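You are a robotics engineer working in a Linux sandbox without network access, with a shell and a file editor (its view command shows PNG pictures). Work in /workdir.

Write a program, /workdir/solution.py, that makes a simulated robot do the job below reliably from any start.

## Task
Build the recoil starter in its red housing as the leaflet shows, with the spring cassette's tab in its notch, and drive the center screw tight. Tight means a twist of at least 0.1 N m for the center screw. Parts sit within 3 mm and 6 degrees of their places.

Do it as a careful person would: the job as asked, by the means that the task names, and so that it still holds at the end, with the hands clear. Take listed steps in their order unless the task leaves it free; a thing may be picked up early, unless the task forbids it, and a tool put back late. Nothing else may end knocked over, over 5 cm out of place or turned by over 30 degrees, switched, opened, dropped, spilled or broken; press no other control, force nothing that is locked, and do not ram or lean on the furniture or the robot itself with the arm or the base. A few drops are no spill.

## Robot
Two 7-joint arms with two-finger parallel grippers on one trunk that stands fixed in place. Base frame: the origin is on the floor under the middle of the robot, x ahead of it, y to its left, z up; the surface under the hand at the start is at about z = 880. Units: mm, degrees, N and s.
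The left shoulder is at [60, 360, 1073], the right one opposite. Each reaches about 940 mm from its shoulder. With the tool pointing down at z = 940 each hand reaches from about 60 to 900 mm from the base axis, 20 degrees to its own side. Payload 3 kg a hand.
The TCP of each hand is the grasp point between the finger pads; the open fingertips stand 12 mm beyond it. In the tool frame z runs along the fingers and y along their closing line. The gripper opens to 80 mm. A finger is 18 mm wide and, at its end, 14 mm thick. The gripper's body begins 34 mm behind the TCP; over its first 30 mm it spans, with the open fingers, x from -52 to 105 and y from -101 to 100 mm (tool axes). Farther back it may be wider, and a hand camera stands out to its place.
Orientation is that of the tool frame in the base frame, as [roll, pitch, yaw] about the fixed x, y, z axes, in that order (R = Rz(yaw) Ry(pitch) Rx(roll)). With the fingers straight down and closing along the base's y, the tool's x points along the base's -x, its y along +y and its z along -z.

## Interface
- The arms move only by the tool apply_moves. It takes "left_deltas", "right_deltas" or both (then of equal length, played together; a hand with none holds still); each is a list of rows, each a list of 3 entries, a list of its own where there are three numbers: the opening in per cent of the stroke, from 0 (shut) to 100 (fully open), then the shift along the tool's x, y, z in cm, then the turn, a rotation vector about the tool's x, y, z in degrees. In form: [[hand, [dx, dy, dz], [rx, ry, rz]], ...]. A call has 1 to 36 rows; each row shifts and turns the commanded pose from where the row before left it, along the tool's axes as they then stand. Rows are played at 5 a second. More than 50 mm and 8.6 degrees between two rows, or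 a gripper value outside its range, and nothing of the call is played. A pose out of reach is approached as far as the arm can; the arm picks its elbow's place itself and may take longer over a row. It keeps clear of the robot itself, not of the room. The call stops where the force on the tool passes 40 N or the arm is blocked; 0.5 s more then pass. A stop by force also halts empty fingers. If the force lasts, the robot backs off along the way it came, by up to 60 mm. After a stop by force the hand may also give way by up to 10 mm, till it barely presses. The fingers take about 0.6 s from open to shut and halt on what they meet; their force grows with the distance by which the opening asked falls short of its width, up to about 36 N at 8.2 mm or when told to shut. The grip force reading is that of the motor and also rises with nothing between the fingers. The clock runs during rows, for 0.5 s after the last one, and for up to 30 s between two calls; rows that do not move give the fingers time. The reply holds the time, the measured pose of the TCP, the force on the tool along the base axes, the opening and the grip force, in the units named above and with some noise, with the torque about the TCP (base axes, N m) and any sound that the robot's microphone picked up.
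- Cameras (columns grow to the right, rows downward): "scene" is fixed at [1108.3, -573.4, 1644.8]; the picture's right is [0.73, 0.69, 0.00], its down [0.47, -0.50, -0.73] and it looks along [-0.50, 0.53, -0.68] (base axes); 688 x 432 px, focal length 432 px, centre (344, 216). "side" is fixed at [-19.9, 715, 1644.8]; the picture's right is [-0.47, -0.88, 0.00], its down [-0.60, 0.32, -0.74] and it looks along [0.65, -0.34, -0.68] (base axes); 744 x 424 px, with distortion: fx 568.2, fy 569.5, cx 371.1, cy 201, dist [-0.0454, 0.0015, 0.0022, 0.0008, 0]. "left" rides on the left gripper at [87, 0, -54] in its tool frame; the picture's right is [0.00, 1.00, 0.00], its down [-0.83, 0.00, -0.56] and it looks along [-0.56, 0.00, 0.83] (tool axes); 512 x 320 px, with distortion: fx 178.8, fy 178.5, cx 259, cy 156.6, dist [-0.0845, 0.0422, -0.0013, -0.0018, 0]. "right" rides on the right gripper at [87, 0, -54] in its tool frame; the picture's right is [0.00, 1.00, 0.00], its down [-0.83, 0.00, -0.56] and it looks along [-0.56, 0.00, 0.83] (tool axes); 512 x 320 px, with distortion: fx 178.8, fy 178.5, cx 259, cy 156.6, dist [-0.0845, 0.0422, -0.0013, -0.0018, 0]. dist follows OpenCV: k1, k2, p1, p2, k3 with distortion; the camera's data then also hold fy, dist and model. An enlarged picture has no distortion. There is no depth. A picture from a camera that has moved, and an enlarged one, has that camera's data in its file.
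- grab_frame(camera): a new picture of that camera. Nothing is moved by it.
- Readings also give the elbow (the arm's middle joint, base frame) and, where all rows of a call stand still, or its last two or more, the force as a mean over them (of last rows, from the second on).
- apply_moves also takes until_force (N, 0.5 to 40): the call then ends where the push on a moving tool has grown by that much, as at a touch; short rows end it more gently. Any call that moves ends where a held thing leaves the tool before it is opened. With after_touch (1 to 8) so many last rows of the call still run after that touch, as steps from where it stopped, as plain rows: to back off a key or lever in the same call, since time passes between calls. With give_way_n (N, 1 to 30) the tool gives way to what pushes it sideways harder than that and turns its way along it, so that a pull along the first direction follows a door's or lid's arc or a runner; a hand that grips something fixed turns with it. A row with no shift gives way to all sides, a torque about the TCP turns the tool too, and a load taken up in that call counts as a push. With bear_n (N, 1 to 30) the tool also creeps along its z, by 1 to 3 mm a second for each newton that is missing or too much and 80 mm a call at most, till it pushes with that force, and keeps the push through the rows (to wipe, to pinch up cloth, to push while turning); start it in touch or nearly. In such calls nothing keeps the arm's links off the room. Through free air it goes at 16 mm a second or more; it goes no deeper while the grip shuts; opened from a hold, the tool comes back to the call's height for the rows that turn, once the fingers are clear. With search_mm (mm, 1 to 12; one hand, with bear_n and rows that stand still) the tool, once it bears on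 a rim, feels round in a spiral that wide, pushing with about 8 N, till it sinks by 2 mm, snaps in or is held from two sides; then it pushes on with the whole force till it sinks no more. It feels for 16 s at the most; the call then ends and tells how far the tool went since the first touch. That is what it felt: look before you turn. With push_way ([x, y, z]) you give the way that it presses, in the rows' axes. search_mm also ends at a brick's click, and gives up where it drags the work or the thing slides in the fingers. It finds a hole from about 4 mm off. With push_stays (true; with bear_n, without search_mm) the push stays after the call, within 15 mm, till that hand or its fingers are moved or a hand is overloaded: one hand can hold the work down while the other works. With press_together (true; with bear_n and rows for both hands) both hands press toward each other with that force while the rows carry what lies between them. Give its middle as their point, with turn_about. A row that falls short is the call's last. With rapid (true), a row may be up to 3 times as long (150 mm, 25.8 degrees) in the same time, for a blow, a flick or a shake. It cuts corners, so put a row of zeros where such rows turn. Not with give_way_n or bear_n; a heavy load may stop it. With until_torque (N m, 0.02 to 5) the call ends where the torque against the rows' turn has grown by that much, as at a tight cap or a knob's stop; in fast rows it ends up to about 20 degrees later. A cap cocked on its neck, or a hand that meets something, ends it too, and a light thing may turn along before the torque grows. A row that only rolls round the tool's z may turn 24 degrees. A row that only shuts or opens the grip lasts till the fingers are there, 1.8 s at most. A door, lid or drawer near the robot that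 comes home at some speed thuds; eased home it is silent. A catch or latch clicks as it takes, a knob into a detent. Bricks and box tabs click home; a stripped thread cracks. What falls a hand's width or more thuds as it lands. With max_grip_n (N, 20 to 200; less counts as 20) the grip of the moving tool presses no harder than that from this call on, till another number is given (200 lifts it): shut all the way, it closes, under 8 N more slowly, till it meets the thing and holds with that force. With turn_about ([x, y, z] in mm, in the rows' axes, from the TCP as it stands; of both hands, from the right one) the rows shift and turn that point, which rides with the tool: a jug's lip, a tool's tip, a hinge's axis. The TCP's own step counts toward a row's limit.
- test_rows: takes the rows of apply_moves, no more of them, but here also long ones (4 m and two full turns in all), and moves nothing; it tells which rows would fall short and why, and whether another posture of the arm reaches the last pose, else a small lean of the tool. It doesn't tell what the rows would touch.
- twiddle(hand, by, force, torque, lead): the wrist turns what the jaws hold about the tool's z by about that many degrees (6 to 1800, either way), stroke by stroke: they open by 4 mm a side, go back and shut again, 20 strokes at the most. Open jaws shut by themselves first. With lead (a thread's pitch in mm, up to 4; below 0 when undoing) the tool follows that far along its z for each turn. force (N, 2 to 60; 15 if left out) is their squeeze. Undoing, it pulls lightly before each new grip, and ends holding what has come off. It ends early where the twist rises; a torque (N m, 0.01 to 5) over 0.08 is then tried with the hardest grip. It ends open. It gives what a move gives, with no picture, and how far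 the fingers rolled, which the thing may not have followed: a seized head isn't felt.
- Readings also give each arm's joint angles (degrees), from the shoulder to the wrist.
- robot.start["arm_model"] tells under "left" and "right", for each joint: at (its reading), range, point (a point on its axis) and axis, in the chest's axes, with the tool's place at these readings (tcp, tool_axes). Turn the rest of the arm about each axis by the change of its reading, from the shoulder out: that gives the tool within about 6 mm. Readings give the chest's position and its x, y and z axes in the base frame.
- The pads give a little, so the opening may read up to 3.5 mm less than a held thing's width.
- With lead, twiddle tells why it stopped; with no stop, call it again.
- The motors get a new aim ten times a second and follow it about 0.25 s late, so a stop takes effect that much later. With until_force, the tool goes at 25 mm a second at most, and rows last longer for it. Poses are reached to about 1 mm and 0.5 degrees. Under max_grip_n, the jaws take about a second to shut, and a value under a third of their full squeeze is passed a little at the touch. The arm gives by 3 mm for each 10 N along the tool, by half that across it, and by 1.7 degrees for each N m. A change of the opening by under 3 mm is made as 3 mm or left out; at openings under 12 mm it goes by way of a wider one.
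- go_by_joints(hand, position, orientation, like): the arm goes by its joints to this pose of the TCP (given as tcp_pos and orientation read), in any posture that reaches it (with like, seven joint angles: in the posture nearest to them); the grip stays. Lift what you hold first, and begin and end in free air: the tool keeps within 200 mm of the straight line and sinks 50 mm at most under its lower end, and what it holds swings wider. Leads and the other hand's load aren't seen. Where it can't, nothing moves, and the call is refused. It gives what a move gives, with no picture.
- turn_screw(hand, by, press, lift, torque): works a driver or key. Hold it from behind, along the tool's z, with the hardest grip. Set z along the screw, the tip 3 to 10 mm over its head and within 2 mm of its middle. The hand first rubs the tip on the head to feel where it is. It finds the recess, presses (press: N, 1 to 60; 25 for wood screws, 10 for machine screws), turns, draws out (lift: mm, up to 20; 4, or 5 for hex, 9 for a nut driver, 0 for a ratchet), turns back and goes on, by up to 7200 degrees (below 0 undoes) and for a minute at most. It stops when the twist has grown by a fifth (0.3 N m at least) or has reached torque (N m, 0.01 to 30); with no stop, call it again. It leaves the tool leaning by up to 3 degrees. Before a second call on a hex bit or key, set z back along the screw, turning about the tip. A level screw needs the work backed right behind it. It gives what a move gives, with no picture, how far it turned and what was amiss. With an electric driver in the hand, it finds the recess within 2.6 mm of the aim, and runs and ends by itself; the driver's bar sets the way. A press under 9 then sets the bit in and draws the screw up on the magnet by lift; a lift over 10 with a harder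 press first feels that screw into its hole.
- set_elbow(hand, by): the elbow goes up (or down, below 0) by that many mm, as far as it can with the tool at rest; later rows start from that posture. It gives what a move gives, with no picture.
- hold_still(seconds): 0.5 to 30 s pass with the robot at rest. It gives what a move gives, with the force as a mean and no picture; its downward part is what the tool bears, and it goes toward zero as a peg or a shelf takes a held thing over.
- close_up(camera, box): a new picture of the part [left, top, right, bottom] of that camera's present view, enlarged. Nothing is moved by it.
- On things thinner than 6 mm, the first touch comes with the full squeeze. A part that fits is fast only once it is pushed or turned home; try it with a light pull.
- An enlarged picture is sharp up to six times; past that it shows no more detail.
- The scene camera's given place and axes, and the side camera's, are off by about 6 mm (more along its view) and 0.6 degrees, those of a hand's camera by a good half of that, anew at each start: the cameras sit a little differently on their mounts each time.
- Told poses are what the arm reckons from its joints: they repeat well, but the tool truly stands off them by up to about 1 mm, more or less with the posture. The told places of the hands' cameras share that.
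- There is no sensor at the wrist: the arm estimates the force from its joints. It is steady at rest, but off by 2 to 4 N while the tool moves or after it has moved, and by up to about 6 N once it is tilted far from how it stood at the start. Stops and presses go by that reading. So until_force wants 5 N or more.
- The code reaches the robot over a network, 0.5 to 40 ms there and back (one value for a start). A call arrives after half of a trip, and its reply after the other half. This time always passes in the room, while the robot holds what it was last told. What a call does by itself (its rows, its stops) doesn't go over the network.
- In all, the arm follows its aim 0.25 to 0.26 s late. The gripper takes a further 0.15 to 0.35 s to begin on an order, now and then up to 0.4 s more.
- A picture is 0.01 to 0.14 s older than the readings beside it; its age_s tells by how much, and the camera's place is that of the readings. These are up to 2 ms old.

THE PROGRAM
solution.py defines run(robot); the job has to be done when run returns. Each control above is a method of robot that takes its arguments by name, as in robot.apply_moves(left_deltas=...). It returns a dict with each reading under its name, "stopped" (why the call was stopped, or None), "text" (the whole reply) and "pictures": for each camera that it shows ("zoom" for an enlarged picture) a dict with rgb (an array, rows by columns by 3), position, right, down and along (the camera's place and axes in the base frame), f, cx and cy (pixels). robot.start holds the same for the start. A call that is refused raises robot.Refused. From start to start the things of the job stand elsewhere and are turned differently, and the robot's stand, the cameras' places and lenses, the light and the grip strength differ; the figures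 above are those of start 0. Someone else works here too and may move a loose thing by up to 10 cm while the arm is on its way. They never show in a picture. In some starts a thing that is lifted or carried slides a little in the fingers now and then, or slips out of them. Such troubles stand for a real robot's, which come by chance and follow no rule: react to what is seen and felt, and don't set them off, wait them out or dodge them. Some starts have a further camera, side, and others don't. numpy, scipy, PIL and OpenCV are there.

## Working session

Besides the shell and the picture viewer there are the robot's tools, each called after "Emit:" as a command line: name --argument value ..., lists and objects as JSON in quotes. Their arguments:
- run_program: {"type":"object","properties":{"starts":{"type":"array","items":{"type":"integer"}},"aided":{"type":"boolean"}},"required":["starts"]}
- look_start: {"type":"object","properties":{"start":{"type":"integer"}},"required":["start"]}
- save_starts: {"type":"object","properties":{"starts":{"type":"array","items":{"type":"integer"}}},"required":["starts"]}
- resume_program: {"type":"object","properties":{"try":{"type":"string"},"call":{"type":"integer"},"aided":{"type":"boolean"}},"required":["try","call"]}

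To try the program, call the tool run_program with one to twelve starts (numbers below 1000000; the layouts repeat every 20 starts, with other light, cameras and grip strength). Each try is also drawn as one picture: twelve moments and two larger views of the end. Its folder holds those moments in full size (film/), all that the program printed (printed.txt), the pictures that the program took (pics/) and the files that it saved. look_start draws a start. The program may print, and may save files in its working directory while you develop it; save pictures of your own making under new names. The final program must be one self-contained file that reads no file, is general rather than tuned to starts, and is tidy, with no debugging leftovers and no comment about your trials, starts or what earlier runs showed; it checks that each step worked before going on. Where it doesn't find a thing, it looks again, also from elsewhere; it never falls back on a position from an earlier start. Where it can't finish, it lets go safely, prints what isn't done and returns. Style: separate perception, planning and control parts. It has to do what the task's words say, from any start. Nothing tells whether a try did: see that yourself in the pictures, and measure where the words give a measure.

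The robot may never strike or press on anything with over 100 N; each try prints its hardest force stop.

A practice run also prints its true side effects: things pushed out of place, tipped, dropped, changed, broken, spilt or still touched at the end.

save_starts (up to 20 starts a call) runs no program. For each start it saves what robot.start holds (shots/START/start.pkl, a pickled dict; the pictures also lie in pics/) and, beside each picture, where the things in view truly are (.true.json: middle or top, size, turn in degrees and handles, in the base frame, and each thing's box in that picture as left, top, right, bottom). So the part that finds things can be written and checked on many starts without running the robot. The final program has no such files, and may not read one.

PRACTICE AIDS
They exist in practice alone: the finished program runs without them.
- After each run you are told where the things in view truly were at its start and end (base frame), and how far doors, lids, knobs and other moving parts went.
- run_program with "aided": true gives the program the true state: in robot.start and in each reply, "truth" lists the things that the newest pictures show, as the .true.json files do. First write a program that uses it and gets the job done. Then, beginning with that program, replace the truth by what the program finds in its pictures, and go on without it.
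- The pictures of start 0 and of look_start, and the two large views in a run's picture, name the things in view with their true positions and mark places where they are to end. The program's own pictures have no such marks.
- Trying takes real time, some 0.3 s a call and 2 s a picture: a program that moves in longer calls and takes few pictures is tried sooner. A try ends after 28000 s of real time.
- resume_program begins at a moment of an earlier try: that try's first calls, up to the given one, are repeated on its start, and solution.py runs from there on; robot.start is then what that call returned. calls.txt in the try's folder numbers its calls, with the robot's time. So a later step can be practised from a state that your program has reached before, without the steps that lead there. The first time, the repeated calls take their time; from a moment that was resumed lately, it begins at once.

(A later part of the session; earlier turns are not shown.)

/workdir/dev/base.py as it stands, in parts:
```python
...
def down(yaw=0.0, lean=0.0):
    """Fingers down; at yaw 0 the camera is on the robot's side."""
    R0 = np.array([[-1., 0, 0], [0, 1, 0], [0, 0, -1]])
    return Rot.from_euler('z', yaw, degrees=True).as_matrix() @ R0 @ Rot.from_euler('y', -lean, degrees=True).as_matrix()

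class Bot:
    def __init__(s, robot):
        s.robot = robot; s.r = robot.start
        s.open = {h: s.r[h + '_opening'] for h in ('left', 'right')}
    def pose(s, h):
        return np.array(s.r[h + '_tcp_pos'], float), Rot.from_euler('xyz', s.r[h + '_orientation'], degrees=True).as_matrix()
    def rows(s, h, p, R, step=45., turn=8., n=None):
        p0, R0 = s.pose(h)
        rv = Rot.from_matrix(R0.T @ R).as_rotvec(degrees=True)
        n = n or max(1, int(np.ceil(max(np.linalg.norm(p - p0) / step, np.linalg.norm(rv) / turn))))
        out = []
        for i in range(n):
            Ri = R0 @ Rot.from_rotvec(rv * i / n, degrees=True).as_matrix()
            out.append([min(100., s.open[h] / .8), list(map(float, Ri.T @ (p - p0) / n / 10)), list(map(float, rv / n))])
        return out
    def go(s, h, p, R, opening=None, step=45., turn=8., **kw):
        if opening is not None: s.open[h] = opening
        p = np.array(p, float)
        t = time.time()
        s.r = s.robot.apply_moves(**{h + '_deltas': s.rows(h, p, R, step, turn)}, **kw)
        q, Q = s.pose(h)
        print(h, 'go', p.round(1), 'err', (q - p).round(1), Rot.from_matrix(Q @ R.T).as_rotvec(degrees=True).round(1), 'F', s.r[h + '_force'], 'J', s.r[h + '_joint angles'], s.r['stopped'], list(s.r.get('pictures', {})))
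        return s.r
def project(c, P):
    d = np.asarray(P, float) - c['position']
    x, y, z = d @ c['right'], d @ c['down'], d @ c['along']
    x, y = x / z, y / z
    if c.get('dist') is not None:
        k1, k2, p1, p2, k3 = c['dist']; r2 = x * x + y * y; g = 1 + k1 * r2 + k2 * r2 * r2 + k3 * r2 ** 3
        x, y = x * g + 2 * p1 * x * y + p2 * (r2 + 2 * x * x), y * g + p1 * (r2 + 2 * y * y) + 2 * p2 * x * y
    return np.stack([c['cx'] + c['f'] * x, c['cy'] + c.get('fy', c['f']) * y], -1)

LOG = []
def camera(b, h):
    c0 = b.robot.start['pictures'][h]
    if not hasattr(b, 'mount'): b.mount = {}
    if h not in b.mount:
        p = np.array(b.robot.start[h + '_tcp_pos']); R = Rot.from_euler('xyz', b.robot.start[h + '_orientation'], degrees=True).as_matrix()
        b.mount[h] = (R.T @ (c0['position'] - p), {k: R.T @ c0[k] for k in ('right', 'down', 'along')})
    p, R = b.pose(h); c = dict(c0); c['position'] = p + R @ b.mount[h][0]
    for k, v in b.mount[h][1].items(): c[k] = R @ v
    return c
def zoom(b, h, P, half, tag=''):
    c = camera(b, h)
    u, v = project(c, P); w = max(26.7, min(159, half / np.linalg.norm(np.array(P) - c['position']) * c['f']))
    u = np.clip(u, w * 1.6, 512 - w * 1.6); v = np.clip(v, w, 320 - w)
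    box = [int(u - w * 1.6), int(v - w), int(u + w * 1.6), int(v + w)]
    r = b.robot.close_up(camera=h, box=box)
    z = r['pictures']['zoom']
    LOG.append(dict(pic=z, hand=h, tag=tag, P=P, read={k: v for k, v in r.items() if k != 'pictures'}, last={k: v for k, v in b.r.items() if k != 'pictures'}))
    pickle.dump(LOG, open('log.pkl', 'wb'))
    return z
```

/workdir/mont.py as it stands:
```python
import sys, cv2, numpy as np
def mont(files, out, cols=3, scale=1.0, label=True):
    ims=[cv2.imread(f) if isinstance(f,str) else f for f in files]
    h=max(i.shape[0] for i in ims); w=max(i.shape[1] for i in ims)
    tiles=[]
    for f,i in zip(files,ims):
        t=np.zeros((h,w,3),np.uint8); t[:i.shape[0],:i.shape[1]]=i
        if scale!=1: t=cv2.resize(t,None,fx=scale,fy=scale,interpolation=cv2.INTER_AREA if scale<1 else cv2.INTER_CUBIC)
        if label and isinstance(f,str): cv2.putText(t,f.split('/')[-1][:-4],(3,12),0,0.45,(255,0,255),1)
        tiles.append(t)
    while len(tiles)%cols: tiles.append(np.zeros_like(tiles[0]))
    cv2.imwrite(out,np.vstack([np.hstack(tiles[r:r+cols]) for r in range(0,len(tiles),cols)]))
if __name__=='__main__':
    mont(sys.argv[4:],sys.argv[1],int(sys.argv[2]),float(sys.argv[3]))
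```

View /workdir/pics/a.png

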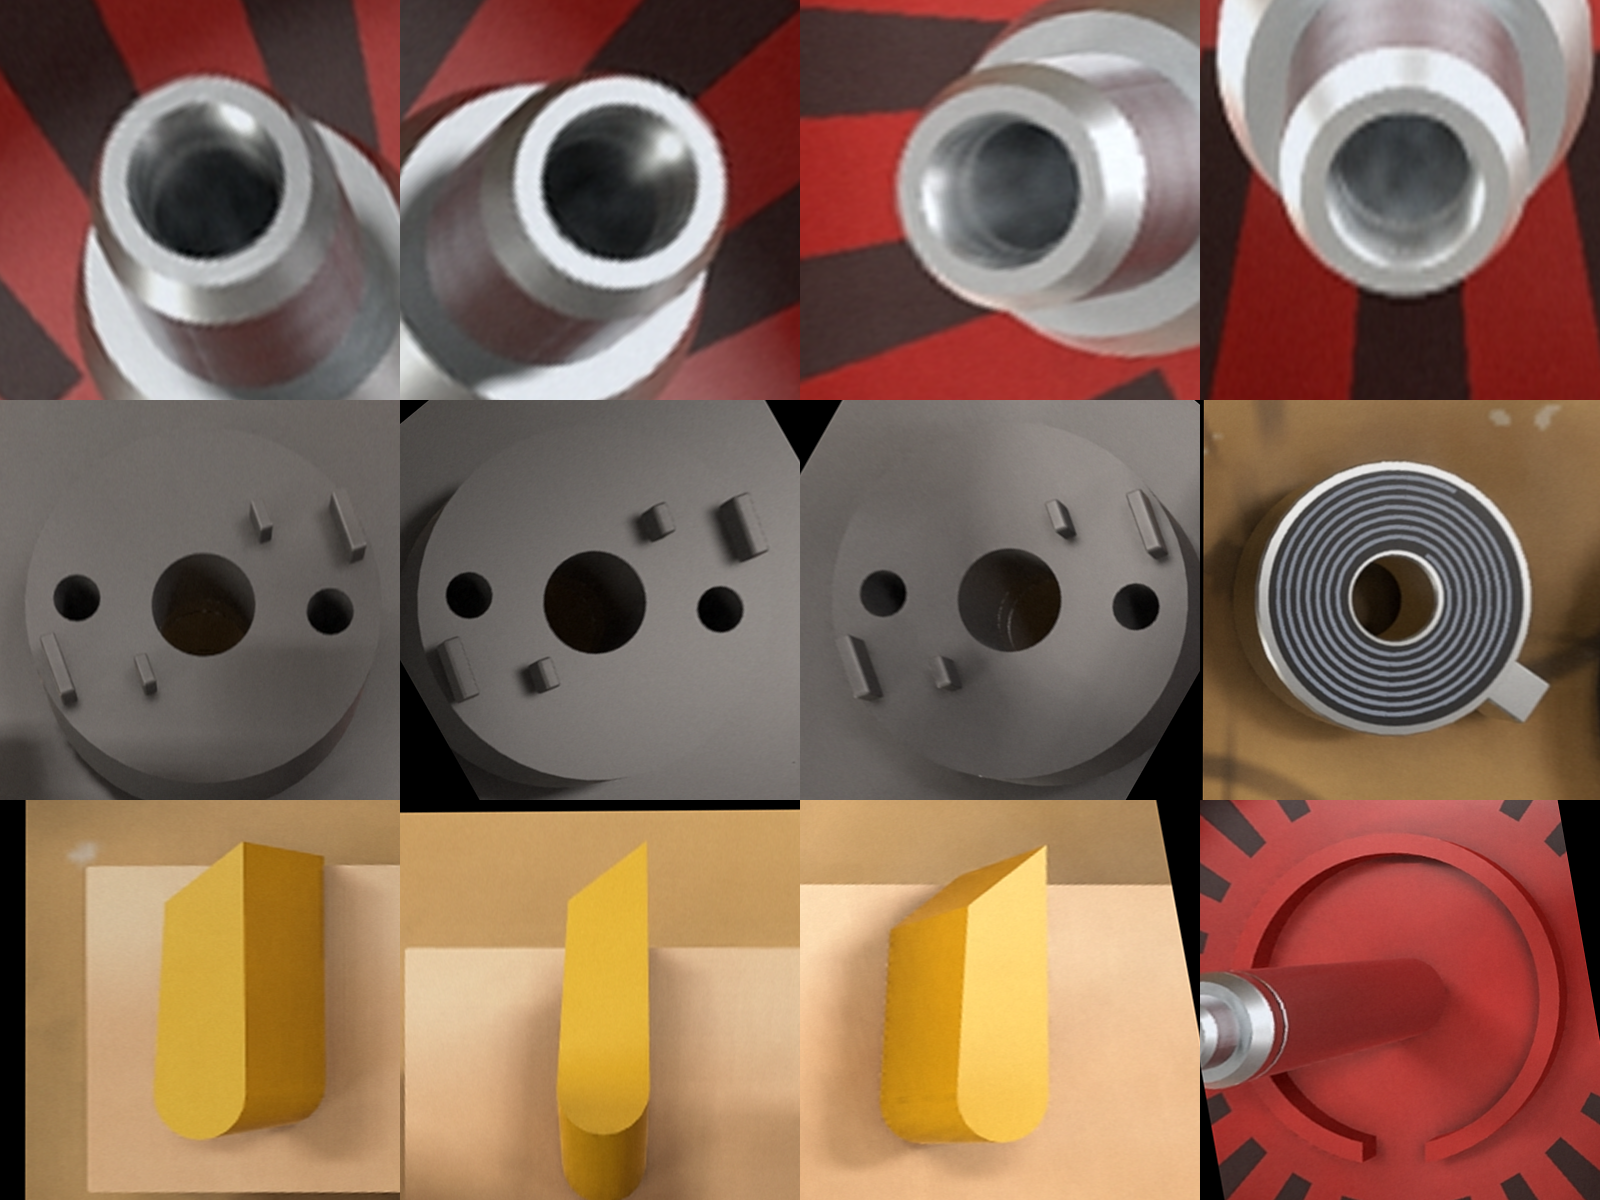

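```bash
cd /workdir; python3 - <<'EOF'
s=open('dev/base.py').read()
i=s.index('class Bot:'); j=s.index('def project(')
s=s[:i]+'''class Bot:
    def __init__(s, robot):
        s.robot = robot; s.r = robot.start
        s.open = {h: s.r[h + '_opening'] for h in ('left', 'right')}
        s.cmd = {h: s.pose(h) for h in ('left', 'right')}
    def pose(s, h):
        return np.array(s.r[h + '_tcp_pos'], float), Rot.from_euler('xyz', s.r[h + '_orientation'], degrees=True).as_matrix()
    def rows(s, h, p, R, step=45., turn=8., n=None):
        p0, R0 = s.cmd[h]
        rv = Rot.from_matrix(R0.T @ R).as_rotvec(degrees=True)
        n = n or max(1, int(np.ceil(max(np.linalg.norm(p - p0) / step, np.linalg.norm(rv) / turn))))
        out = []
        for i in range(n):
            Ri = R0 @ Rot.from_rotvec(rv * i / n, degrees=True).as_matrix()
            out.append([min(100., s.open[h] / .8), list(map(float, Ri.T @ (p - p0) / n / 10)), list(map(float, rv / n))])
        return out
    def go(s, h, p, R=None, opening=None, step=45., turn=8., quiet=False, **kw):
        if opening is not None: s.open[h] = opening
        p = np.array(p, float)
        if R is None: R = s.cmd[h][1]
        rows = s.rows(h, p, R, step, turn)
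        for k in range(0, len(rows), 36):
            s.r = s.robot.apply_moves(**{h + '_deltas': rows[k:k + 36]}, **kw)
            if s.r['stopped']: break
        q, Q = s.pose(h)
        s.cmd[h] = (p, R)
        if s.r['stopped'] or np.linalg.norm(q - p) > 1.5: s.cmd[h] = (q, R if np.degrees(Rot.from_matrix(Q @ R.T).magnitude()) < 1 else Q)
        if not quiet: print(h, 'go', p.round(1), 'err', (q - p).round(1), Rot.from_matrix(Q @ R.T).as_rotvec(degrees=True).round(1), 'F', s.r[h + '_force'], 'M', s.r[h + '_moment'], 'o', s.r[h + '_opening'], s.r['stopped'], s.r.get('sound', ''))
        return s.r
    def settle(s, h, p, R, tol=.3):
        p = np.array(p, float); s.go(h, p, R, step=15, quiet=True)
        for k in range(6):
            e = p - s.pose(h)[0]
            if np.hypot(*e[:2]) < tol: break
            c = s.cmd[h][0] + .7 * e * [1, 1, 0]
            rows = s.rows(h, c + [0, 0, 3], R); s.cmd[h] = (c + [0, 0, 3], R); rows += s.rows(h, c, R); s.cmd[h] = (c, R)
            s.r = s.robot.apply_moves(**{h + '_deltas': rows})
        print(h, 'settled', k, (s.pose(h)[0] - p).round(1), 'cmd-p', (s.cmd[h][0] - p).round(1))
    def shift(s, h, d, **kw): return s.go(h, s.cmd[h][0] + d, **kw)
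    def grip(s, h, opening, **kw):
        s.open[h] = opening
        s.r = s.robot.apply_moves(**{h + '_deltas': [[opening / .8, [0, 0, 0], [0, 0, 0]]] * 2}, **kw)
        print(h, 'grip', opening, s.r[h + '_opening'], s.r[h + '_finger_force'], s.r[h + '_tcp_pos'], 'F', s.r[h + '_force'], s.r['stopped'])
def truth(b, name):
    r = b.robot.grab_frame(camera='scene')
    print('   TRUE', [(t['name'], t['centre'], t.get('yaw'), t.get('tilt'), t.get('foot_top_z')) for t in r.get('truth', []) if name in t['name']])
'''+s[j:]
open('dev/base.py','w').write(s)
EOF
cat > dev/e4.py <<'EOF'
def tcp_for(tip, R): return np.array(tip, float) - R[:, 2] * 12
def carry(b, h, name, src, yaw0, dst, yaw1, lean, width, high, half, kw={}):
    R0, R1 = down(yaw0, lean), down(yaw1, lean)
    p0, p1 = tcp_for(src, R0), tcp_for(dst, R1)
    b.go(h, [p0[0], p0[1], max(high, b.cmd[h][0][2])], R0, opening=width + 12)
    b.settle(h, p0 + [0, 0, 22], R0)
    zoom(b, h, src, half, name + ' before')
    b.shift(h, [0, 0, -22], step=5, until_force=8)
    zoom(b, h, src, half, name + ' around')
    b.grip(h, 0, **kw)
    b.shift(h, [0, 0, 16], step=5)
    b.go(h, [p0[0], p0[1], high])
    p, R = b.pose(h); zoom(b, h, p + R[:, 2] * 12, half, name + ' held')
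    b.go(h, [p1[0], p1[1], high], R1, step=25)
    b.settle(h, [p1[0], p1[1], high], R1)
    p, R = b.pose(h); zoom(b, h, p + R[:, 2] * 20, half * 1.2, name + ' over')
    b.shift(h, [0, 0, p1[2] - 1.5 - high], step=3, until_force=7)
    print('   seat error', (b.pose(h)[0] - p1).round(1))
    zoom(b, h, dst, half, name + ' in')
    if name == 'screw': return
    b.grip(h, width + 8)
    b.go(h, [p1[0], p1[1], high], step=10)
    zoom(b, h, dst, half * 1.3, name + ' after')
    truth(b, name)
def run(robot):
    b = Bot(robot); h = 'left'
    b.go(h, [700, 250, 1000], down())
    carry(b, h, 'cassette', [788, 270.7, 893.5], 27, [768, -20, 897.5], -28, 4, 56, 966, 36)
    carry(b, h, 'reel', [768, 162, 904], -8, [768, -20, 918], -28, 5, 57, 976, 36)
    b.go(h, [600, 250, 1050], down())
    h = 'right'
    b.go(h, [750, -210, 1000], down())
    carry(b, h, 'collar', [838, -210, 893], 10, [768, -20, 930], 25, 0, 23, 963, 16)
    a = np.radians(-10); mid = np.array([np.cos(a), np.sin(a), 0]) * 10.7
    carry(b, h, 'pawl', np.array([762.4, -172, 904.5]) + mid, 80, np.array([760, -38.6, 928.5]) + mid, 80, 0, 30.4, 968, 20)
    carry(b, h, 'pawl', np.array([762.4, -220, 904.5]) + mid, 80, np.array([776, -1.4, 928.5]) - mid, -100 + 1e-3, 0, 30.4, 968, 20) if 0 else 0
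    carry(b, h, 'pawl', np.array([762.4, -220, 904.5]) + mid, -100+360-180, np.array([776, -1.4, 928.5]) - mid, 260, 0, 30.4, 968, 20) if 0 else 0
EOF
cat dev/base.py dev/e4.py > solution.py
```

```text
(no output)
```

Emit:
run_program --starts '[0]' --aided true

```text
start 0: the program ran to its end; ended at 102 s after 103 calls; force stops 0; side effects: none; picture: runs/006_start0/film.png
truly, at the start (base frame, mm): spring cassette middle [785.0, 268.0, 894.0], turned -35.0 degrees; rope reel middle [768.0, 162.0, 902.0], turned -70.0 degrees; starter pawl middle [772.0, -172.0, 902.0], turned -90.0 degrees; starter pawl middle [772.0, -220.0, 902.0], turned -90.0 degrees; friction collar middle [838.0, -210.0, 894.0], turned -90.0 degrees; friction plate middle [840.0, -300.0, 894.0], turned -90.0 degrees; cross screwdriver middle [694.0, -248.0, 904.0], turned -90.0 degrees; starter housing middle [777.0, -1.0, 915.0], turned -90.0 degrees; starter job board middle [768.0, -20.0, 903.0], turned -90.0 degrees
truly, at the end (base frame, mm): spring cassette middle [764.0, -19.0, 899.0], turned -90.0 degrees; rope reel middle [768.0, -19.0, 917.0], turned -90.0 degrees; starter pawl middle [771.0, -38.0, 927.0], turned -90.0 degrees; starter pawl middle [772.0, -220.0, 902.0], turned -90.0 degrees; friction collar middle [768.0, -19.0, 932.0], turned -77.0 degrees; friction plate middle [840.0, -300.0, 894.0], turned -90.0 degrees; starter housing middle [777.0, -1.0, 915.0], turned -90.0 degrees; starter job board middle [768.0, -20.0, 903.0], turned -90.0 degrees; tire inflator pressure dial middle [922.0, 5.0, 940.0], turned to 0.0 degrees (shut 0.0, open 120.0); tire inflator start button middle [929.0, -50.0, 928.0], slid to -0.0 (shut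 0.0, open 4.0); tire inflator middle [988.0, -50.0, 961.0], turned -90.0 degrees; cross screwdriver middle [694.0, -248.0, 904.0], turned -90.0 degrees; tire inflator air chuck middle [990.0, -130.0, 1022.0], turned -90.0 degrees; tire inflator hose middle [991.0, -254.0, 942.0]; tire inflator cord middle [1117.0, -37.0, 935.0]; locks drawer middle [579.0, 0.0, 670.0], slid to 0.0 (shut 0.0, open 352.0)
truly, parts that move: tire inflator pressure dial turns from 0 (shut) to 120 (open) degrees: 0 at the start, 0 to 0 on the way, 0 at the end; tire inflator start button slides from 0 (shut) to 4 (open) mm: -0 at the start, -0 to -0 on the way, -0 at the end; locks drawer slides from 0 (shut) to 352 (open) mm: 0 at the start, 0 to 0 on the way, 0 at the end; measuring drawer slides from 0 (shut) to 352 (open) mm: 0 at the start, 0 to 0 on the way, 0 at the end
 o 80.1 None 
right go [ 838. -210. 1000.] err [-0.4 -0.2  0. ] [ 0.1  0.1 -0.1] F [-0.9, 0.5, -0.9] M [0.08, -0.09, 0.0] o 35.4 None 
right settled 5 [-0.3  0.4  0.1] cmd-p [0.1 0.2 0. ]
right go [ 838.1 -209.8  905. ] err [-0.5  0.5  0.1] [ 0.1  0.1 -0.1] F [0.3, 0.5, 1.0] M [-0.15, 0.18, 0.18] o 35.4 None 
right grip 0 21.3 36.3 [837.7, -209.3, 905.1] F [0.4, 0.6, 0.8] None
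right go [ 838.1 -209.8  921. ] err [-0.5  0.3  0.2] [ 0.1  0.1 -0.1] F [-0.3, 0.9, -2.2] M [-0.22, 0.07, 0.01] o 21.3 None 
right go [ 838. -210.  963.] err [ 0.3 -0.2 -0.2] [ 0.1  0.2 -0.1] F [-0.5, 0.5, -1.5] M [0.01, -0.13, 0.09] o 21.3 None 
right go [768. -20. 963.] err [-0.6 -0.5  0.2] [-0.2  0.  -0.1] F [-0.5, -0.8, -1.5] M [-0.01, -0.09, 0.13] o 21.3 None 
right settled 1 [-0.1  0.1  0.1] cmd-p [0.6 0.  0. ]
right go [768.6 -20.  940.5] err [-0.6  0.6  2.4] [-0.   0.1  0. ] F [-3.5, 1.2, 3.4] M [-0.16, -0.04, 0.16] o 21.3 None 
   seat error [0.  0.6 0.9]
right grip 31 31.2 0.1 [767.9, -19.4, 942.8] F [0.2, 0.6, -0.1] None
right go [768. -20. 963.] err [ 0.1 -0.6 -1.8] [-0.1  0.  -0.1] F [-0.2, -0.1, -2.0] M [0.01, -0.18, 0.05] o 31.2 None 
   TRUE [('friction collar', [768.0, -19.0, 932.0], -77.0, 0, [927.0, 936.0])]
right go [ 772.9 -173.9  968. ] err [ 0.2 -0.   0.6] [ 0.  -0.3  0.2] F [-0.6, 0.7, -0.7] M [0.01, -0.08, 0.03] o 42.4 None 
right settled 0 [ 0.1  0.1 -0.6] cmd-p [0. 0. 0.]
right go [ 772.9 -173.9  916.5] err [ 0.4  0.2 -0.5] [ 0.1 -0.2  0.2] F [0.3, 0.4, -0.2] M [-0.21, 0.01, 0.07] o 42.4 None 
right grip 0 28.9 35.6 [772.9, -173.7, 916.3] F [0.5, -0.2, -0.8] None
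right go [ 772.9 -173.9  932.5] err [-0.2  0.2  0.3] [ 0.1 -0.1  0.2] F [-0.2, -0.3, -1.9] M [0.07, -0.08, 0.05] o 28.9 None 
right go [ 772.9 -173.9  968. ] err [ 0.2 -0.1  0.4] [ 0.1 -0.1  0.2] F [-0.1, 0.2, -0.6] M [-0.02, 0.0, 0.11] o 28.9 None 
right go [770.5 -40.5 968. ] err [-1.1 -0.1 -0.4] [-0.  -0.2  0.1] F [1.1, 0.1, -1.6] M [-0.11, 0.16, 0.25] o 28.9 None 
right settled 4 [0.1 0.2 0.7] cmd-p [0.3 0.2 0. ]
right go [770.9 -40.3 939. ] err [-0.4  0.3  2.3] [ 0.  -0.3  0.2] F [-0.2, -0.4, 2.9] M [-0.13, 0.01, 0.04] o 28.9 None 
   seat error [-0.   0.5  0.8]
right grip 38.4 39.0 0.0 [770.5, -39.8, 939.4] F [1.0, -0.2, 1.8] None
right go [770.5 -40.5 968. ] err [ 0.2  0.1 -2.2] [-0.3  0.1  0.2] F [0.5, 0.5, -1.3] M [-0.06, 0.02, -0.08] o 39.0 None 
   TRUE [('starter pawl', [771.0, -38.0, 927.0], -90.0, 0, [919.0, 936.0]), ('starter pawl', [772.0, -220.0, 902.0], -90.0, 0, [894.0, 911.0])]
```

```bash
cd /workdir; R=$(ls -d runs/* | tail -1); head -45 $R/printed.txt | cut -c1-220; python3 mont.py pics/a.png 6 0.66 $R/pics/*_zoom.png
```

```text
left go [ 700.  250. 1000.] err [0.1 0.4 0. ] [-0.1  0.2 -0.1] F [-0.1, 1.0, 0.5] M [-0.03, 0.03, -0.04] o 80.1 None 
left go [ 787.3  270.3 1000. ] err [ 0.1 -0.5  0.3] [-0.3 -0.   0.3] F [1.8, 1.3, -0.2] M [-0.14, 0.13, -0.11] o 68.1 None 
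left settled 1 [ 0.  -0.2  0.1] cmd-p [-0.4  0.6  0. ]
left go [786.9 271.  905.5] err [ 0.6 -1.  -0.3] [-0.3 -0.1  0.1] F [-1.0, 1.3, -0.6] M [-0.06, -0.1, 0.02] o 68.1 None 
left grip 0 55.1 36.0 [787.6, 270.1, 905.2] F [-0.9, 1.3, -0.8] None
left go [786.9 271.  921.5] err [ 0.4 -0.8 -0.6] [-0.3 -0.1  0.1] F [-0.6, 0.9, -2.2] M [-0.04, -0.07, -0.1] o 55.1 None 
left go [787.3 270.3 966. ] err [ 0.4 -0.2 -0.7] [-0.  -0.   0.1] F [-0.4, 0.9, -1.5] M [-0.04, -0.1, -0.04] o 55.1 None 
left go [767.3 -19.6 966. ] err [ 0.5 -0.3 -0.6] [-0.1 -0.   0.2] F [0.5, 0.2, -1.3] M [-0.09, 0.03, -0.01] o 55.1 None 
left settled 5 [-0.3  0.3 -0.2] cmd-p [-0.9  0.3  0. ]
left go [766.4 -19.4 908. ] err [ 1.  -0.3  2. ] [-0.1 -0.2  0.2] F [-0.2, 1.6, 2.4] M [-0.21, -0.03, 0.05] o 55.1 None 
   seat error [ 0.1 -0.1  0.5]
left grip 64 64.0 0.0 [767.7, -19.4, 909.9] F [0.2, 2.3, 2.7] None
left go [767.3 -19.6 966. ] err [-0.9 -0.1 -2.1] [-0.1 -0.2  0.2] F [-0.4, 1.5, 0.2] M [-0.11, -0.08, -0.1] o 64.0 None 
   TRUE [('spring cassette', [764.0, -20.0, 899.0], -90.0, 0, [894.0, 904.0])]
left go [767.  162.1 976. ] err [0.  0.3 0.5] [-0.3  0.1 -0. ] F [1.5, -0.9, -1.1] M [0.12, 0.13, -0.1] o 68.9 None 
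left settled 4 [ 0.2 -0.   0. ] cmd-p [-0.1 -0.2  0. ]
left go [766.9 161.9 916. ] err [ 0.2  0.6 -0.7] [-0.1  0.2 -0.1] F [-1.2, 1.1, -0.3] M [-0.1, -0.16, 0.02] o 68.9 None 
left grip 0 57.5 36.4 [767.0, 162.5, 915.5] F [-1.2, 0.8, -0.3] None
left go [766.9 161.9 932. ] err [ 0.3  0.4 -0.6] [-0.1  0.2 -0.1] F [-0.2, 1.4, -1.5] M [-0.14, -0.05, -0.11] o 57.5 None 
left go [767.  162.1 976. ] err [ 0.   0.5 -1.8] [ 0.   0.3 -0.1] F [0.3, 1.7, -2.5] M [-0.13, 0.03, 0.0] o 57.5 None 
left go [767.1 -19.5 976. ] err [0.1 0.1 1.3] [-0.  -0.1  0. ] F [0.7, 0.4, -2.2] M [-0.11, 0.0, 0.03] o 57.5 None 
left settled 5 [0.6 0.4 1.5] cmd-p [0.5 0.6 1.8]
left go [767.6 -18.9 930.3] err [-0.8 -0.4 -0.2] [-0.1 -0.  -0. ] F [0.3, 0.2, 0.6] M [-0.04, 0.0, -0.06] o 57.5 None 
   seat error [-0.3  0.2  0.1]
left grip 65 64.5 0.1 [766.8, -19.3, 929.7] F [0.1, 0.5, 1.6] None
left go [767.1 -19.5 976. ] err [-0.6  0.6 -1. ] [-0.2 -0.1 -0. ] F [0.2, 0.4, -0.9] M [-0.06, -0.04, -0.03] o 64.5 None 
   TRUE [('rope reel', [768.0, -19.0, 917.0], -90.0, 0, [904.0, 930.0])]
left go [ 600.  250. 1050.] err [ 0.  -0.7 -0.8] [-0.1  0.  -0.1] F [-0.3, 0.4, -0.3] M [-0.04, 0.03, -0.1] o 64.5 None 
right go [ 750. -210. 1000.] err [-0.6 -0.2  1. ] [0.  0.2 0. ] F [0.6, 0.1, -0.3] M [-0.03, 0.08, 0.06] o 80.1 None 
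right go [ 838. -210. 1000.] err [-0.4 -0.2  0. ] [ 0.1  0.1 -0.1] F [-0.9, 0.5, -0.9] M [0.08, -0.09, 0.0] o 35.4 None 
right settled 5 [-0.3  0.4  0.1] cmd-p [0.1 0.2 0. ]
right go [ 838.1 -209.8  905. ] err [-0.5  0.5  0.1] [ 0.1  0.1 -0.1] F [0.3, 0.5, 1.0] M [-0.15, 0.18, 0.18] o 35.4 None 
right grip 0 21.3 36.3 [837.7, -209.3, 905.1] F [0.4, 0.6, 0.8] None
right go [ 838.1 -209.8  921. ] err [-0.5  0.3  0.2] [ 0.1  0.1 -0.1] F [-0.3, 0.9, -2.2] M [-0.22, 0.07, 0.01] o 21.3 None 
right go [ 838. -210.  963.] err [ 0.3 -0.2 -0.2] [ 0.1  0.2 -0.1] F [-0.5, 0.5, -1.5] M [0.01, -0.13, 0.09] o 21.3 None 
right go [768. -20. 963.] err [-0.6 -0.5  0.2] [-0.2  0.  -0.1] F [-0.5, -0.8, -1.5] M [-0.01, -0.09, 0.13] o 21.3 None 
right settled 1 [-0.1  0.1  0.1] cmd-p [0.6 0.  0. ]
right go [768.6 -20.  940.5] err [-0.6  0.6  2.4] [-0.   0.1  0. ] F [-3.5, 1.2, 3.4] M [-0.16, -0.04, 0.16] o 21.3 None 
   seat error [0.  0.6 0.9]
right grip 31 31.2 0.1 [767.9, -19.4, 942.8] F [0.2, 0.6, -0.1] None
right go [768. -20. 963.] err [ 0.1 -0.6 -1.8] [-0.1  0.  -0.1] F [-0.2, -0.1, -2.0] M [0.01, -0.18, 0.05] o 31.2 None 
   TRUE [('friction collar', [768.0, -19.0, 932.0], -77.0, 0, [927.0, 936.0])]
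right go [ 772.9 -173.9  968. ] err [ 0.2 -0.   0.6] [ 0.  -0.3  0.2] F [-0.6, 0.7, -0.7] M [0.01, -0.08, 0.03] o 42.4 None 
right settled 0 [ 0.1  0.1 -0.6] cmd-p [0. 0. 0.]
right go [ 772.9 -173.9  916.5] err [ 0.4  0.2 -0.5] [ 0.1 -0.2  0.2] F [0.3, 0.4, -0.2] M [-0.21, 0.01, 0.07] o 42.4 None 
```

View /workdir/pics/a.png

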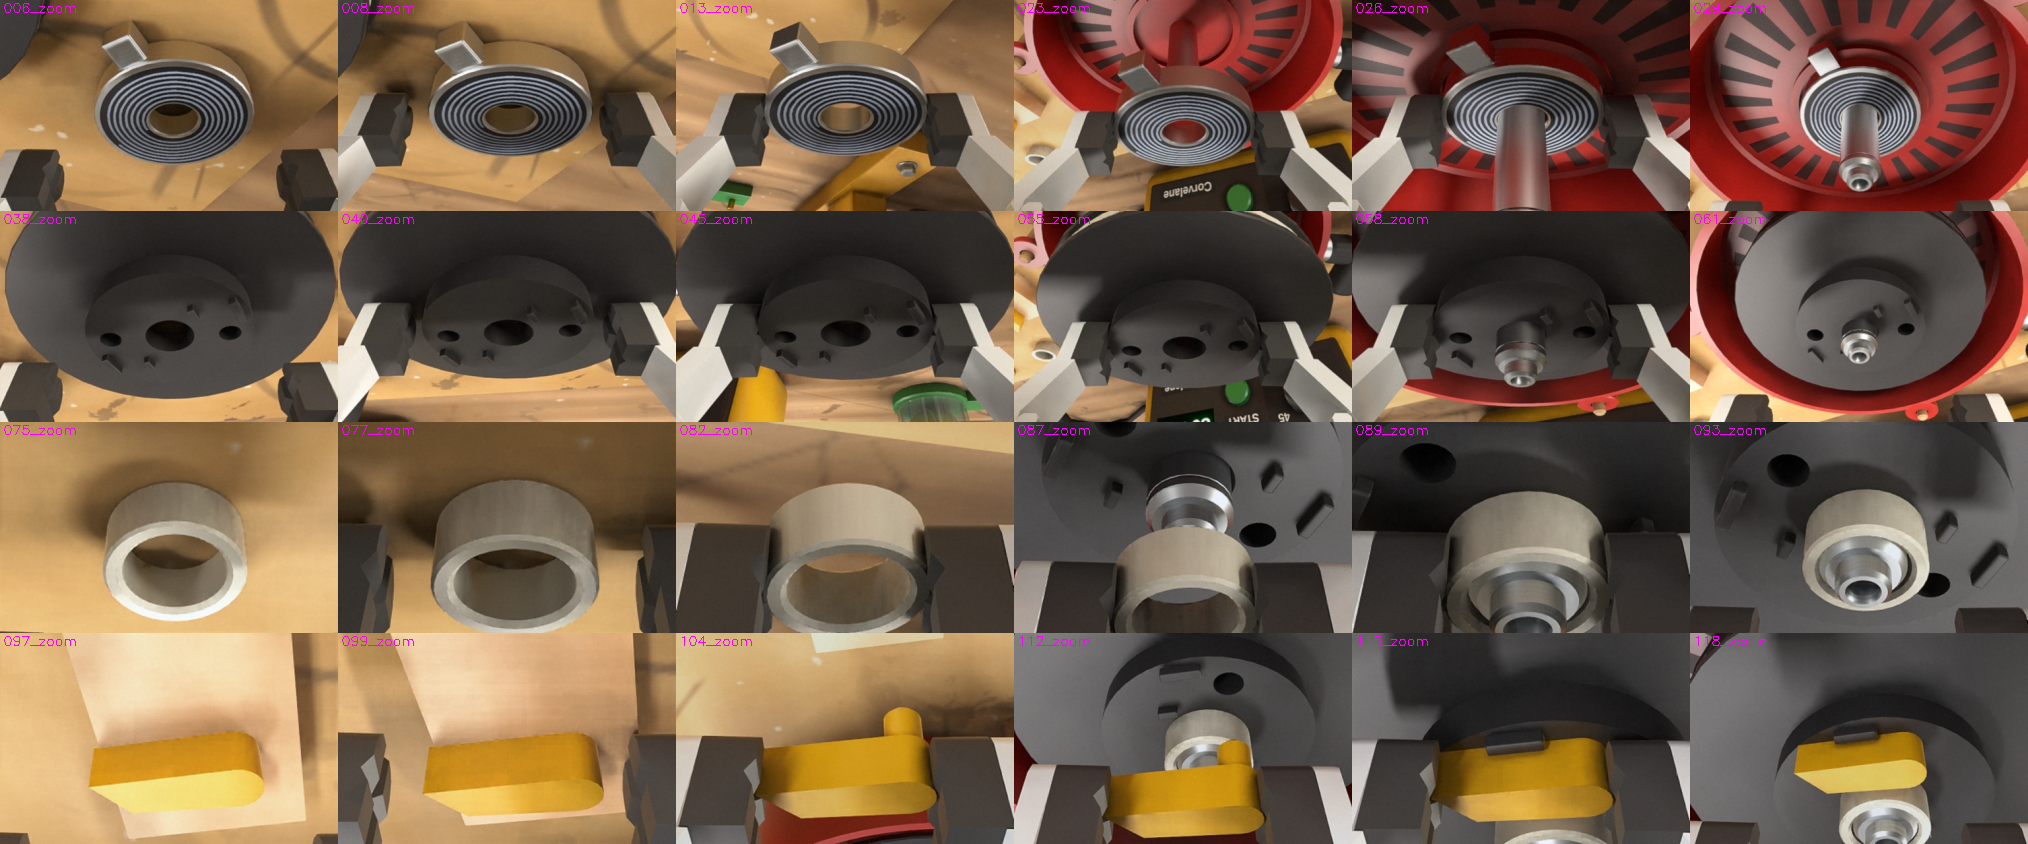

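```bash
cd /workdir; tail -5 runs/006_start0/calls.txt; python3 - <<'EOF'
s=open('dev/base.py').read()
i=s.index('def camera('); j=s.index('def zoom(')
s=s[:i]+'''def camera(b, h):
    p, R = b.pose(h); a = np.arcsin(.5628)
    return dict(position=p + R @ [86.6, 0, -53.6], right=R[:, 1], down=R @ [-np.cos(a), 0, -np.sin(a)], along=R @ [-np.sin(a), 0, np.cos(a)], f=178.8, cx=259., cy=156.6, dist=[-0.0845, 0.0422, -0.0013, -0.0018, 0])
'''+s[j:]
s=s.replace("if s.r['stopped'] or np.linalg.norm(q - p) > 1.5:","if s.r['stopped'] or np.linalg.norm(q - p) > 4:")
open('dev/base.py','w').write(s)
s=open('dev/e4.py').read()
s=s[:s.index('def run(')]
s=s.replace("b.go(h, [p1[0], p1[1], high], R1, step=25)","b.go(h, (b.cmd[h][0] + [p1[0], p1[1], high]) / 2, down((yaw0 + yaw1) / 2, lean), step=25); b.go(h, [p1[0], p1[1], high], R1, step=25)")
open('dev/carry.py','w').write(s)
EOF
cat > dev/e5.py <<'EOF'
def run(robot):
    b = Bot(robot); h = 'right'
    a = np.radians(-10); mid = np.array([np.cos(a), np.sin(a), 0]) * 10.7
    b.go(h, [770, -150, 975], down(-10))
    carry(b, h, 'pawl', np.array([762.4, -220, 904.5]) + mid, -100, np.array([776, -1.0, 929.5]) - mid, 80, 0, 30.4, 968, 20)
    print(b.r['text'])
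    carry(b, h, 'plate', [840, -300, 893], 10, [768, -19.6, 941], 25, 0, 26, 966, 28)
    carry(b, h, 'screw', [768, -270, 906], 10, [768, -19.6, 950], 25, 0, 10, 982, 14)
    print(b.r['text'])
    truth(b, 'screw')
    b.r = robot.hold_still(seconds=.5)
EOF
cat dev/base.py dev/carry.py dev/e5.py > solution.py
```

```text
99 99.0 s close_up
100 100.4 s apply_moves
101 101.5 s apply_moves
102 101.5 s close_up
103 101.5 s grab_frame
```

Emit:
resume_program --try "runs/006_start0" --call 101 --aided true

```text
start 0: the program ran to its end; ended at 174 s after 72 calls; force stops 0; side effects: none; picture: runs/007_start0/film.png
truly, at the start (base frame, mm): spring cassette middle [785.0, 268.0, 894.0], turned -35.0 degrees; rope reel middle [768.0, 162.0, 902.0], turned -70.0 degrees; starter pawl middle [772.0, -172.0, 902.0], turned -90.0 degrees; starter pawl middle [772.0, -220.0, 902.0], turned -90.0 degrees; friction collar middle [838.0, -210.0, 894.0], turned -90.0 degrees; friction plate middle [840.0, -300.0, 894.0], turned -90.0 degrees; cross screwdriver middle [694.0, -248.0, 904.0], turned -90.0 degrees; starter housing middle [777.0, -1.0, 915.0], turned -90.0 degrees; starter job board middle [768.0, -20.0, 903.0], turned -90.0 degrees
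truly, at the end (base frame, mm): spring cassette middle [764.0, -20.0, 899.0], turned -90.0 degrees; rope reel middle [768.0, -20.0, 917.0], turned -90.0 degrees; starter pawl middle [771.0, -38.0, 927.0], turned -90.0 degrees; starter pawl middle [766.0, -1.0, 927.0], turned 88.0 degrees; friction collar middle [768.0, -20.0, 932.0], turned -77.0 degrees; friction plate middle [768.0, -20.0, 943.0], turned -75.0 degrees; starter housing middle [777.0, -1.0, 915.0], turned -90.0 degrees; starter job board middle [768.0, -20.0, 903.0], turned -90.0 degrees; tire inflator pressure dial middle [922.0, 5.0, 940.0], turned to 0.0 degrees (shut 0.0, open 120.0); tire inflator start button middle [929.0, -50.0, 928.0], slid to -0.0 (shut 0.0, open 4.0); tire inflator middle [988.0, -50.0, 961.0], turned -90.0 degrees; cross screwdriver middle [694.0, -248.0, 904.0], turned -90.0 degrees; tire inflator air chuck middle [990.0, -130.0, 1022.0], turned -90.0 degrees; tire inflator hose middle [991.0, -254.0, 942.0]; locks drawer middle [579.0, 0.0, 670.0], slid to 0.0 (shut 0.0, open 352.0); tire inflator cord middle [1117.0, -37.0, 935.0]
truly, parts that move: tire inflator pressure dial turns from 0 (shut) to 120 (open) degrees: 0 at the start, 0 to 0 on the way, 0 at the end; tire inflator start button slides from 0 (shut) to 4 (open) mm: -0 at the start, -0 to -0 on the way, -0 at the end; locks drawer slides from 0 (shut) to 352 (open) mm: 0 at the start, 0 to 0 on the way, 0 at the end; measuring drawer slides from 0 (shut) to 352 (open) mm: 0 at the start, 0 to 0 on the way, 0 at the end; spanners drawer slides from 0 (shut) to 352 (open) mm: 0 at the start, 0 to 0 on the way, 0 at the end
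] M [-0.09, -0.02, 0.04] o 25.0 None 
right settled 5 [-0.1 -0.2 -0.2] cmd-p [-1.3 -0.6  0. ]
right go [766.7 -20.2 951.5] err [0.7 0.6 1.1] [ 0.2 -0.  -0.3] F [-0.4, 0.0, 1.3] M [-0.02, 0.07, 0.22] o 25.0 None 
   seat error [-0.6  0.  -0.4]
right grip 34 34.1 0.4 [767.4, -19.6, 952.5] F [-0.1, 0.8, 2.1] None
right go [768.  -19.6 966. ] err [ 0.8  0.6 -0.2] [ 0.3 -0.1 -0.3] F [-0.2, 0.4, -0.6] M [-0.08, -0.02, 0.02] o 34.1 None 
   TRUE [('friction plate', [768.0, -20.0, 943.0], -75.0, 0, [937.0, 948.0])]
right go [ 768. -270.  982.] err [ 0.   1.2 -1.6] [ 0.7 -0.1 -0.3] F [-0.5, 1.0, -1.8] M [-0.27, 0.1, 0.05] o 22.1 None 
right settled 2 [-0.1  0.  -1.5] cmd-p [-0.5 -0.8  0. ]
right go [ 767.5 -270.8  918. ] err [-0.   0.9 -1.5] [ 0.5 -0.  -0.3] F [0.4, -0.2, 0.0] M [0.07, -0.03, 0.16] o 22.1 None 
right grip 0 9.6 36.3 [767.5, -269.9, 916.4] F [0.4, -0.2, 0.1] None
right go [ 767.5 -270.8  934. ] err [ 0.1  1.  -1.2] [ 0.5 -0.  -0.3] F [-0.3, -0.3, -1.9] M [0.06, 0.04, -0.01] o 0.0 stopped in row 4 (right hand): the held thing left the tool; the commanded pose is now the measured one 
right go [ 768. -270.  982.] err [-0.2 -0.6  0.7] [ 0.5 -0.  -0.3] F [0.7, 0.3, -0.8] M [-0.12, -0.01, 0.01] o 0.0 None 
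right go [ 768.  -144.8  982. ] err [ 0.8 -1.1  1.3] [ 0.4  0.1 -0.5] F [0.1, -1.0, -0.7] M [0.21, -0.05, -0.02] o 0.0 None 
right go [768.  -19.6 982. ] err [ 1.4 -0.4  2. ] [ 0.5  0.1 -0.2] F [-0.2, -0.3, -1.1] M [0.02, 0.01, 0.05] o 0.0 None 
right settled 5 [ 0.2 -0.1  1.8] cmd-p [-1.3  0.5  0. ]
right go [766.7 -19.1 960.5] err [ 1.8 -0.3  2.2] [ 0.5  0.1 -0.3] F [0.1, -0.2, -0.4] M [-0.04, 0.02, 0.17] o 0.0 None 
   seat error [0.5 0.2 0.7]
time_s: 172.5
left_tcp_pos: [599.9, 248.6, 1048.7]
left_orientation: [-179.9, 0.0, 179.9]
left_force: [0.9, 0.4, 0.0]
left_moment: [-0.01, 0.05, -0.06]
left_opening: 64.5
left_finger_force: 0.0
left_joint angles: [11.0, 1.9, 0.6, 119.7, 0.1, 58.4, 11.5]
left_elbow: [151.1, 341.0, 1385.8]
right_tcp_pos: [768.5, -19.4, 962.7]
right_orientation: [179.5, 0.1, -155.3]
right_force: [0.1, -0.2, -0.4]
right_moment: [-0.04, 0.02, 0.17]
right_opening: 0.0
right_finger_force: 28.2
right_joint angles: [20.6, 54.9, 9.8, 50.4, -7.8, 75.1, 3.6]
right_elbow: [340.9, -239.2, 1187.9]
right joints allow a turn about the tool's z of: [120.0, -220.0]
chest position: [-0.1, -0.1, 1073.0]
chest axes: [[1.0, 0.0, 0.0], [0.0, 1.0, 0.0], [0.0, 0.0, 1.0]]
   TRUE [('cross screwdriver', [694.0, -248.0, 904.0], -90.0, 0, [889.0, 920.0])]
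```

```bash
cd /workdir; R=$(ls -d runs/* | tail -1); echo $R; grep -v '^left_\|^chest' $R/printed.txt | head -50 | cut -c1-220; python3 mont.py pics/a.png 6 0.66 $(ls $R/pics/*_zoom.png | tail -17)
```

```text
runs/007_start0
right go [ 770. -150.  975.] err [-0.3  0.4 -0.4] [ 0.5 -0.3 -0.3] F [0.8, 1.7, -1.5] M [-0.25, 0.17, 0.07] o 39.0 None 
right go [ 772.9 -221.9  975. ] err [-0.7  0.2 -0.6] [ 0.5 -0.3 -0.2] F [-0.4, 0.9, -1.2] M [-0.09, 0.0, 0.15] o 42.9 None 
right settled 1 [-0.   0.3 -0.9] cmd-p [0.3 0.1 0. ]
right go [ 773.2 -221.8  916.5] err [-0.   0.6 -1.5] [ 0.4 -0.2  0.1] F [-0.8, 0.0, -0.1] M [-0.04, 0.14, 0.13] o 42.9 None 
right grip 0 28.9 35.9 [773.0, -221.1, 915.3] F [-1.5, -0.5, 0.3] None
right go [ 773.2 -221.8  932.5] err [ 0.1  0.4 -1.1] [ 0.4 -0.3  0.1] F [0.7, 0.2, -1.5] M [-0.06, 0.08, 0.03] o 28.9 None 
right go [ 772.9 -221.9  968. ] err [-0.2  0.1 -0.1] [ 0.4 -0.3 -0. ] F [1.3, 0.3, -1.7] M [0.09, 0.11, 0.15] o 28.9 None 
right go [ 769.2 -110.5  968. ] err [ 0.3  0.6 -0.6] [ 0.3  0.2 -0.5] F [-0.1, -0.3, -1.4] M [-0.01, -0.1, 0.1] o 28.9 None 
right go [7.655e+02 9.000e-01 9.680e+02] err [ 0.5  0.1 -0.5] [ 0.2  0.1 -0.4] F [0.9, -0.9, -1.0] M [-0.04, 0.03, 0.02] o 28.9 None 
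right settled 3 [ 0.   0.  -0.1] cmd-p [-0.5 -0.2  0. ]
right go [7.65e+02 7.00e-01 9.40e+02] err [0.8 0.4 0.7] [ 0.3  0.  -0.1] F [0.4, 0.5, 0.8] M [-0.06, 0.01, -0.05] o 28.9 None 
   seat error [ 0.3  0.2 -0.8]
right grip 38.4 38.7 0.0 [765.8, 1.1, 939.5] F [0.3, 0.5, 0.6] None
right go [7.655e+02 9.000e-01 9.680e+02] err [ 0.6  1.2 -0.7] [0.3 0.  0. ] F [-0.3, -0.3, -0.5] M [0.01, -0.03, -0.05] o 38.7 None 
   TRUE [('starter pawl', [771.0, -38.0, 927.0], -90.0, 0, [919.0, 936.0]), ('starter pawl', [766.0, -1.0, 927.0], 88.0, 0, [919.0, 936.0])]
time_s: 128.6
right_tcp_pos: [766.1, 2.1, 967.3]
right_orientation: [179.9, 0.3, -100.0]
right_force: [-0.3, -0.3, -0.5]
right_moment: [0.01, -0.03, -0.05]
right_opening: 38.7
right_finger_force: 0.2
right_joint angles: [19.9, 59.3, 16.8, 42.7, -14.3, 79.3, -48.7]
right_elbow: [344.9, -230.9, 1165.9]
right joints allow a turn about the tool's z of: [170.0, -160.0]
right go [ 840. -300.  968.] err [-0.1  0.9 -1.5] [ 0.6 -0.2 -0.3] F [-1.0, 1.0, -1.8] M [-0.1, -0.03, 0.11] o 38.7 None 
right settled 0 [-0.2  0.  -2.1] cmd-p [0. 0. 0.]
right go [ 840. -300.  905.] err [ 0.   0.5 -0.6] [ 0.4 -0.2 -0.2] F [0.8, 0.3, 0.7] M [-0.14, -0.18, 0.18] o 39.0 None 
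right grip 0 25.0 35.7 [840.1, -299.7, 904.4] F [0.3, -0.3, 2.0] None
right go [ 840. -300.  921.] err [-0.2  0.2 -1.3] [ 0.4 -0.2 -0.2] F [0.4, 0.9, -1.9] M [-0.05, 0.07, 0.01] o 25.0 None 
right go [ 840. -300.  966.] err [ 0.1  0.  -1.2] [ 0.5 -0.3 -0.2] F [0.0, 1.0, -1.7] M [-0.1, 0.05, -0.02] o 25.0 None 
right go [ 804.  -159.8  966. ] err [ 0.5 -0.8 -1. ] [ 0.  -0.1 -0.5] F [0.2, -0.7, -1.6] M [0.11, -0.03, 0.1] o 25.0 None 
right go [768.  -19.6 966. ] err [ 1.4  0.  -0.4] [ 0.2 -0.  -0.3] F [0.1, 0.2, -2.5] M [-0.09, -0.02, 0.04] o 25.0 None 
right settled 5 [-0.1 -0.2 -0.2] cmd-p [-1.3 -0.6  0. ]
right go [766.7 -20.2 951.5] err [0.7 0.6 1.1] [ 0.2 -0.  -0.3] F [-0.4, 0.0, 1.3] M [-0.02, 0.07, 0.22] o 25.0 None 
   seat error [-0.6  0.  -0.4]
right grip 34 34.1 0.4 [767.4, -19.6, 952.5] F [-0.1, 0.8, 2.1] None
right go [768.  -19.6 966. ] err [ 0.8  0.6 -0.2] [ 0.3 -0.1 -0.3] F [-0.2, 0.4, -0.6] M [-0.08, -0.02, 0.02] o 34.1 None 
   TRUE [('friction plate', [768.0, -20.0, 943.0], -75.0, 0, [937.0, 948.0])]
right go [ 768. -270.  982.] err [ 0.   1.2 -1.6] [ 0.7 -0.1 -0.3] F [-0.5, 1.0, -1.8] M [-0.27, 0.1, 0.05] o 22.1 None 
right settled 2 [-0.1  0.  -1.5] cmd-p [-0.5 -0.8  0. ]
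right go [ 767.5 -270.8  918. ] err [-0.   0.9 -1.5] [ 0.5 -0.  -0.3] F [0.4, -0.2, 0.0] M [0.07, -0.03, 0.16] o 22.1 None 
right grip 0 9.6 36.3 [767.5, -269.9, 916.4] F [0.4, -0.2, 0.1] None
right go [ 767.5 -270.8  934. ] err [ 0.1  1.  -1.2] [ 0.5 -0.  -0.3] F [-0.3, -0.3, -1.9] M [0.06, 0.04, -0.01] o 0.0 stopped in row 4 (right hand): the held thing left the tool; the commanded pose is now the measured o
right go [ 768. -270.  982.] err [-0.2 -0.6  0.7] [ 0.5 -0.  -0.3] F [0.7, 0.3, -0.8] M [-0.12, -0.01, 0.01] o 0.0 None 
right go [ 768.  -144.8  982. ] err [ 0.8 -1.1  1.3] [ 0.4  0.1 -0.5] F [0.1, -1.0, -0.7] M [0.21, -0.05, -0.02] o 0.0 None 
right go [768.  -19.6 982. ] err [ 1.4 -0.4  2. ] [ 0.5  0.1 -0.2] F [-0.2, -0.3, -1.1] M [0.02, 0.01, 0.05] o 0.0 None 
right settled 5 [ 0.2 -0.1  1.8] cmd-p [-1.3  0.5  0. ]
right go [766.7 -19.1 960.5] err [ 1.8 -0.3  2.2] [ 0.5  0.1 -0.3] F [0.1, -0.2, -0.4] M [-0.04, 0.02, 0.17] o 0.0 None 
   seat error [0.5 0.2 0.7]
```

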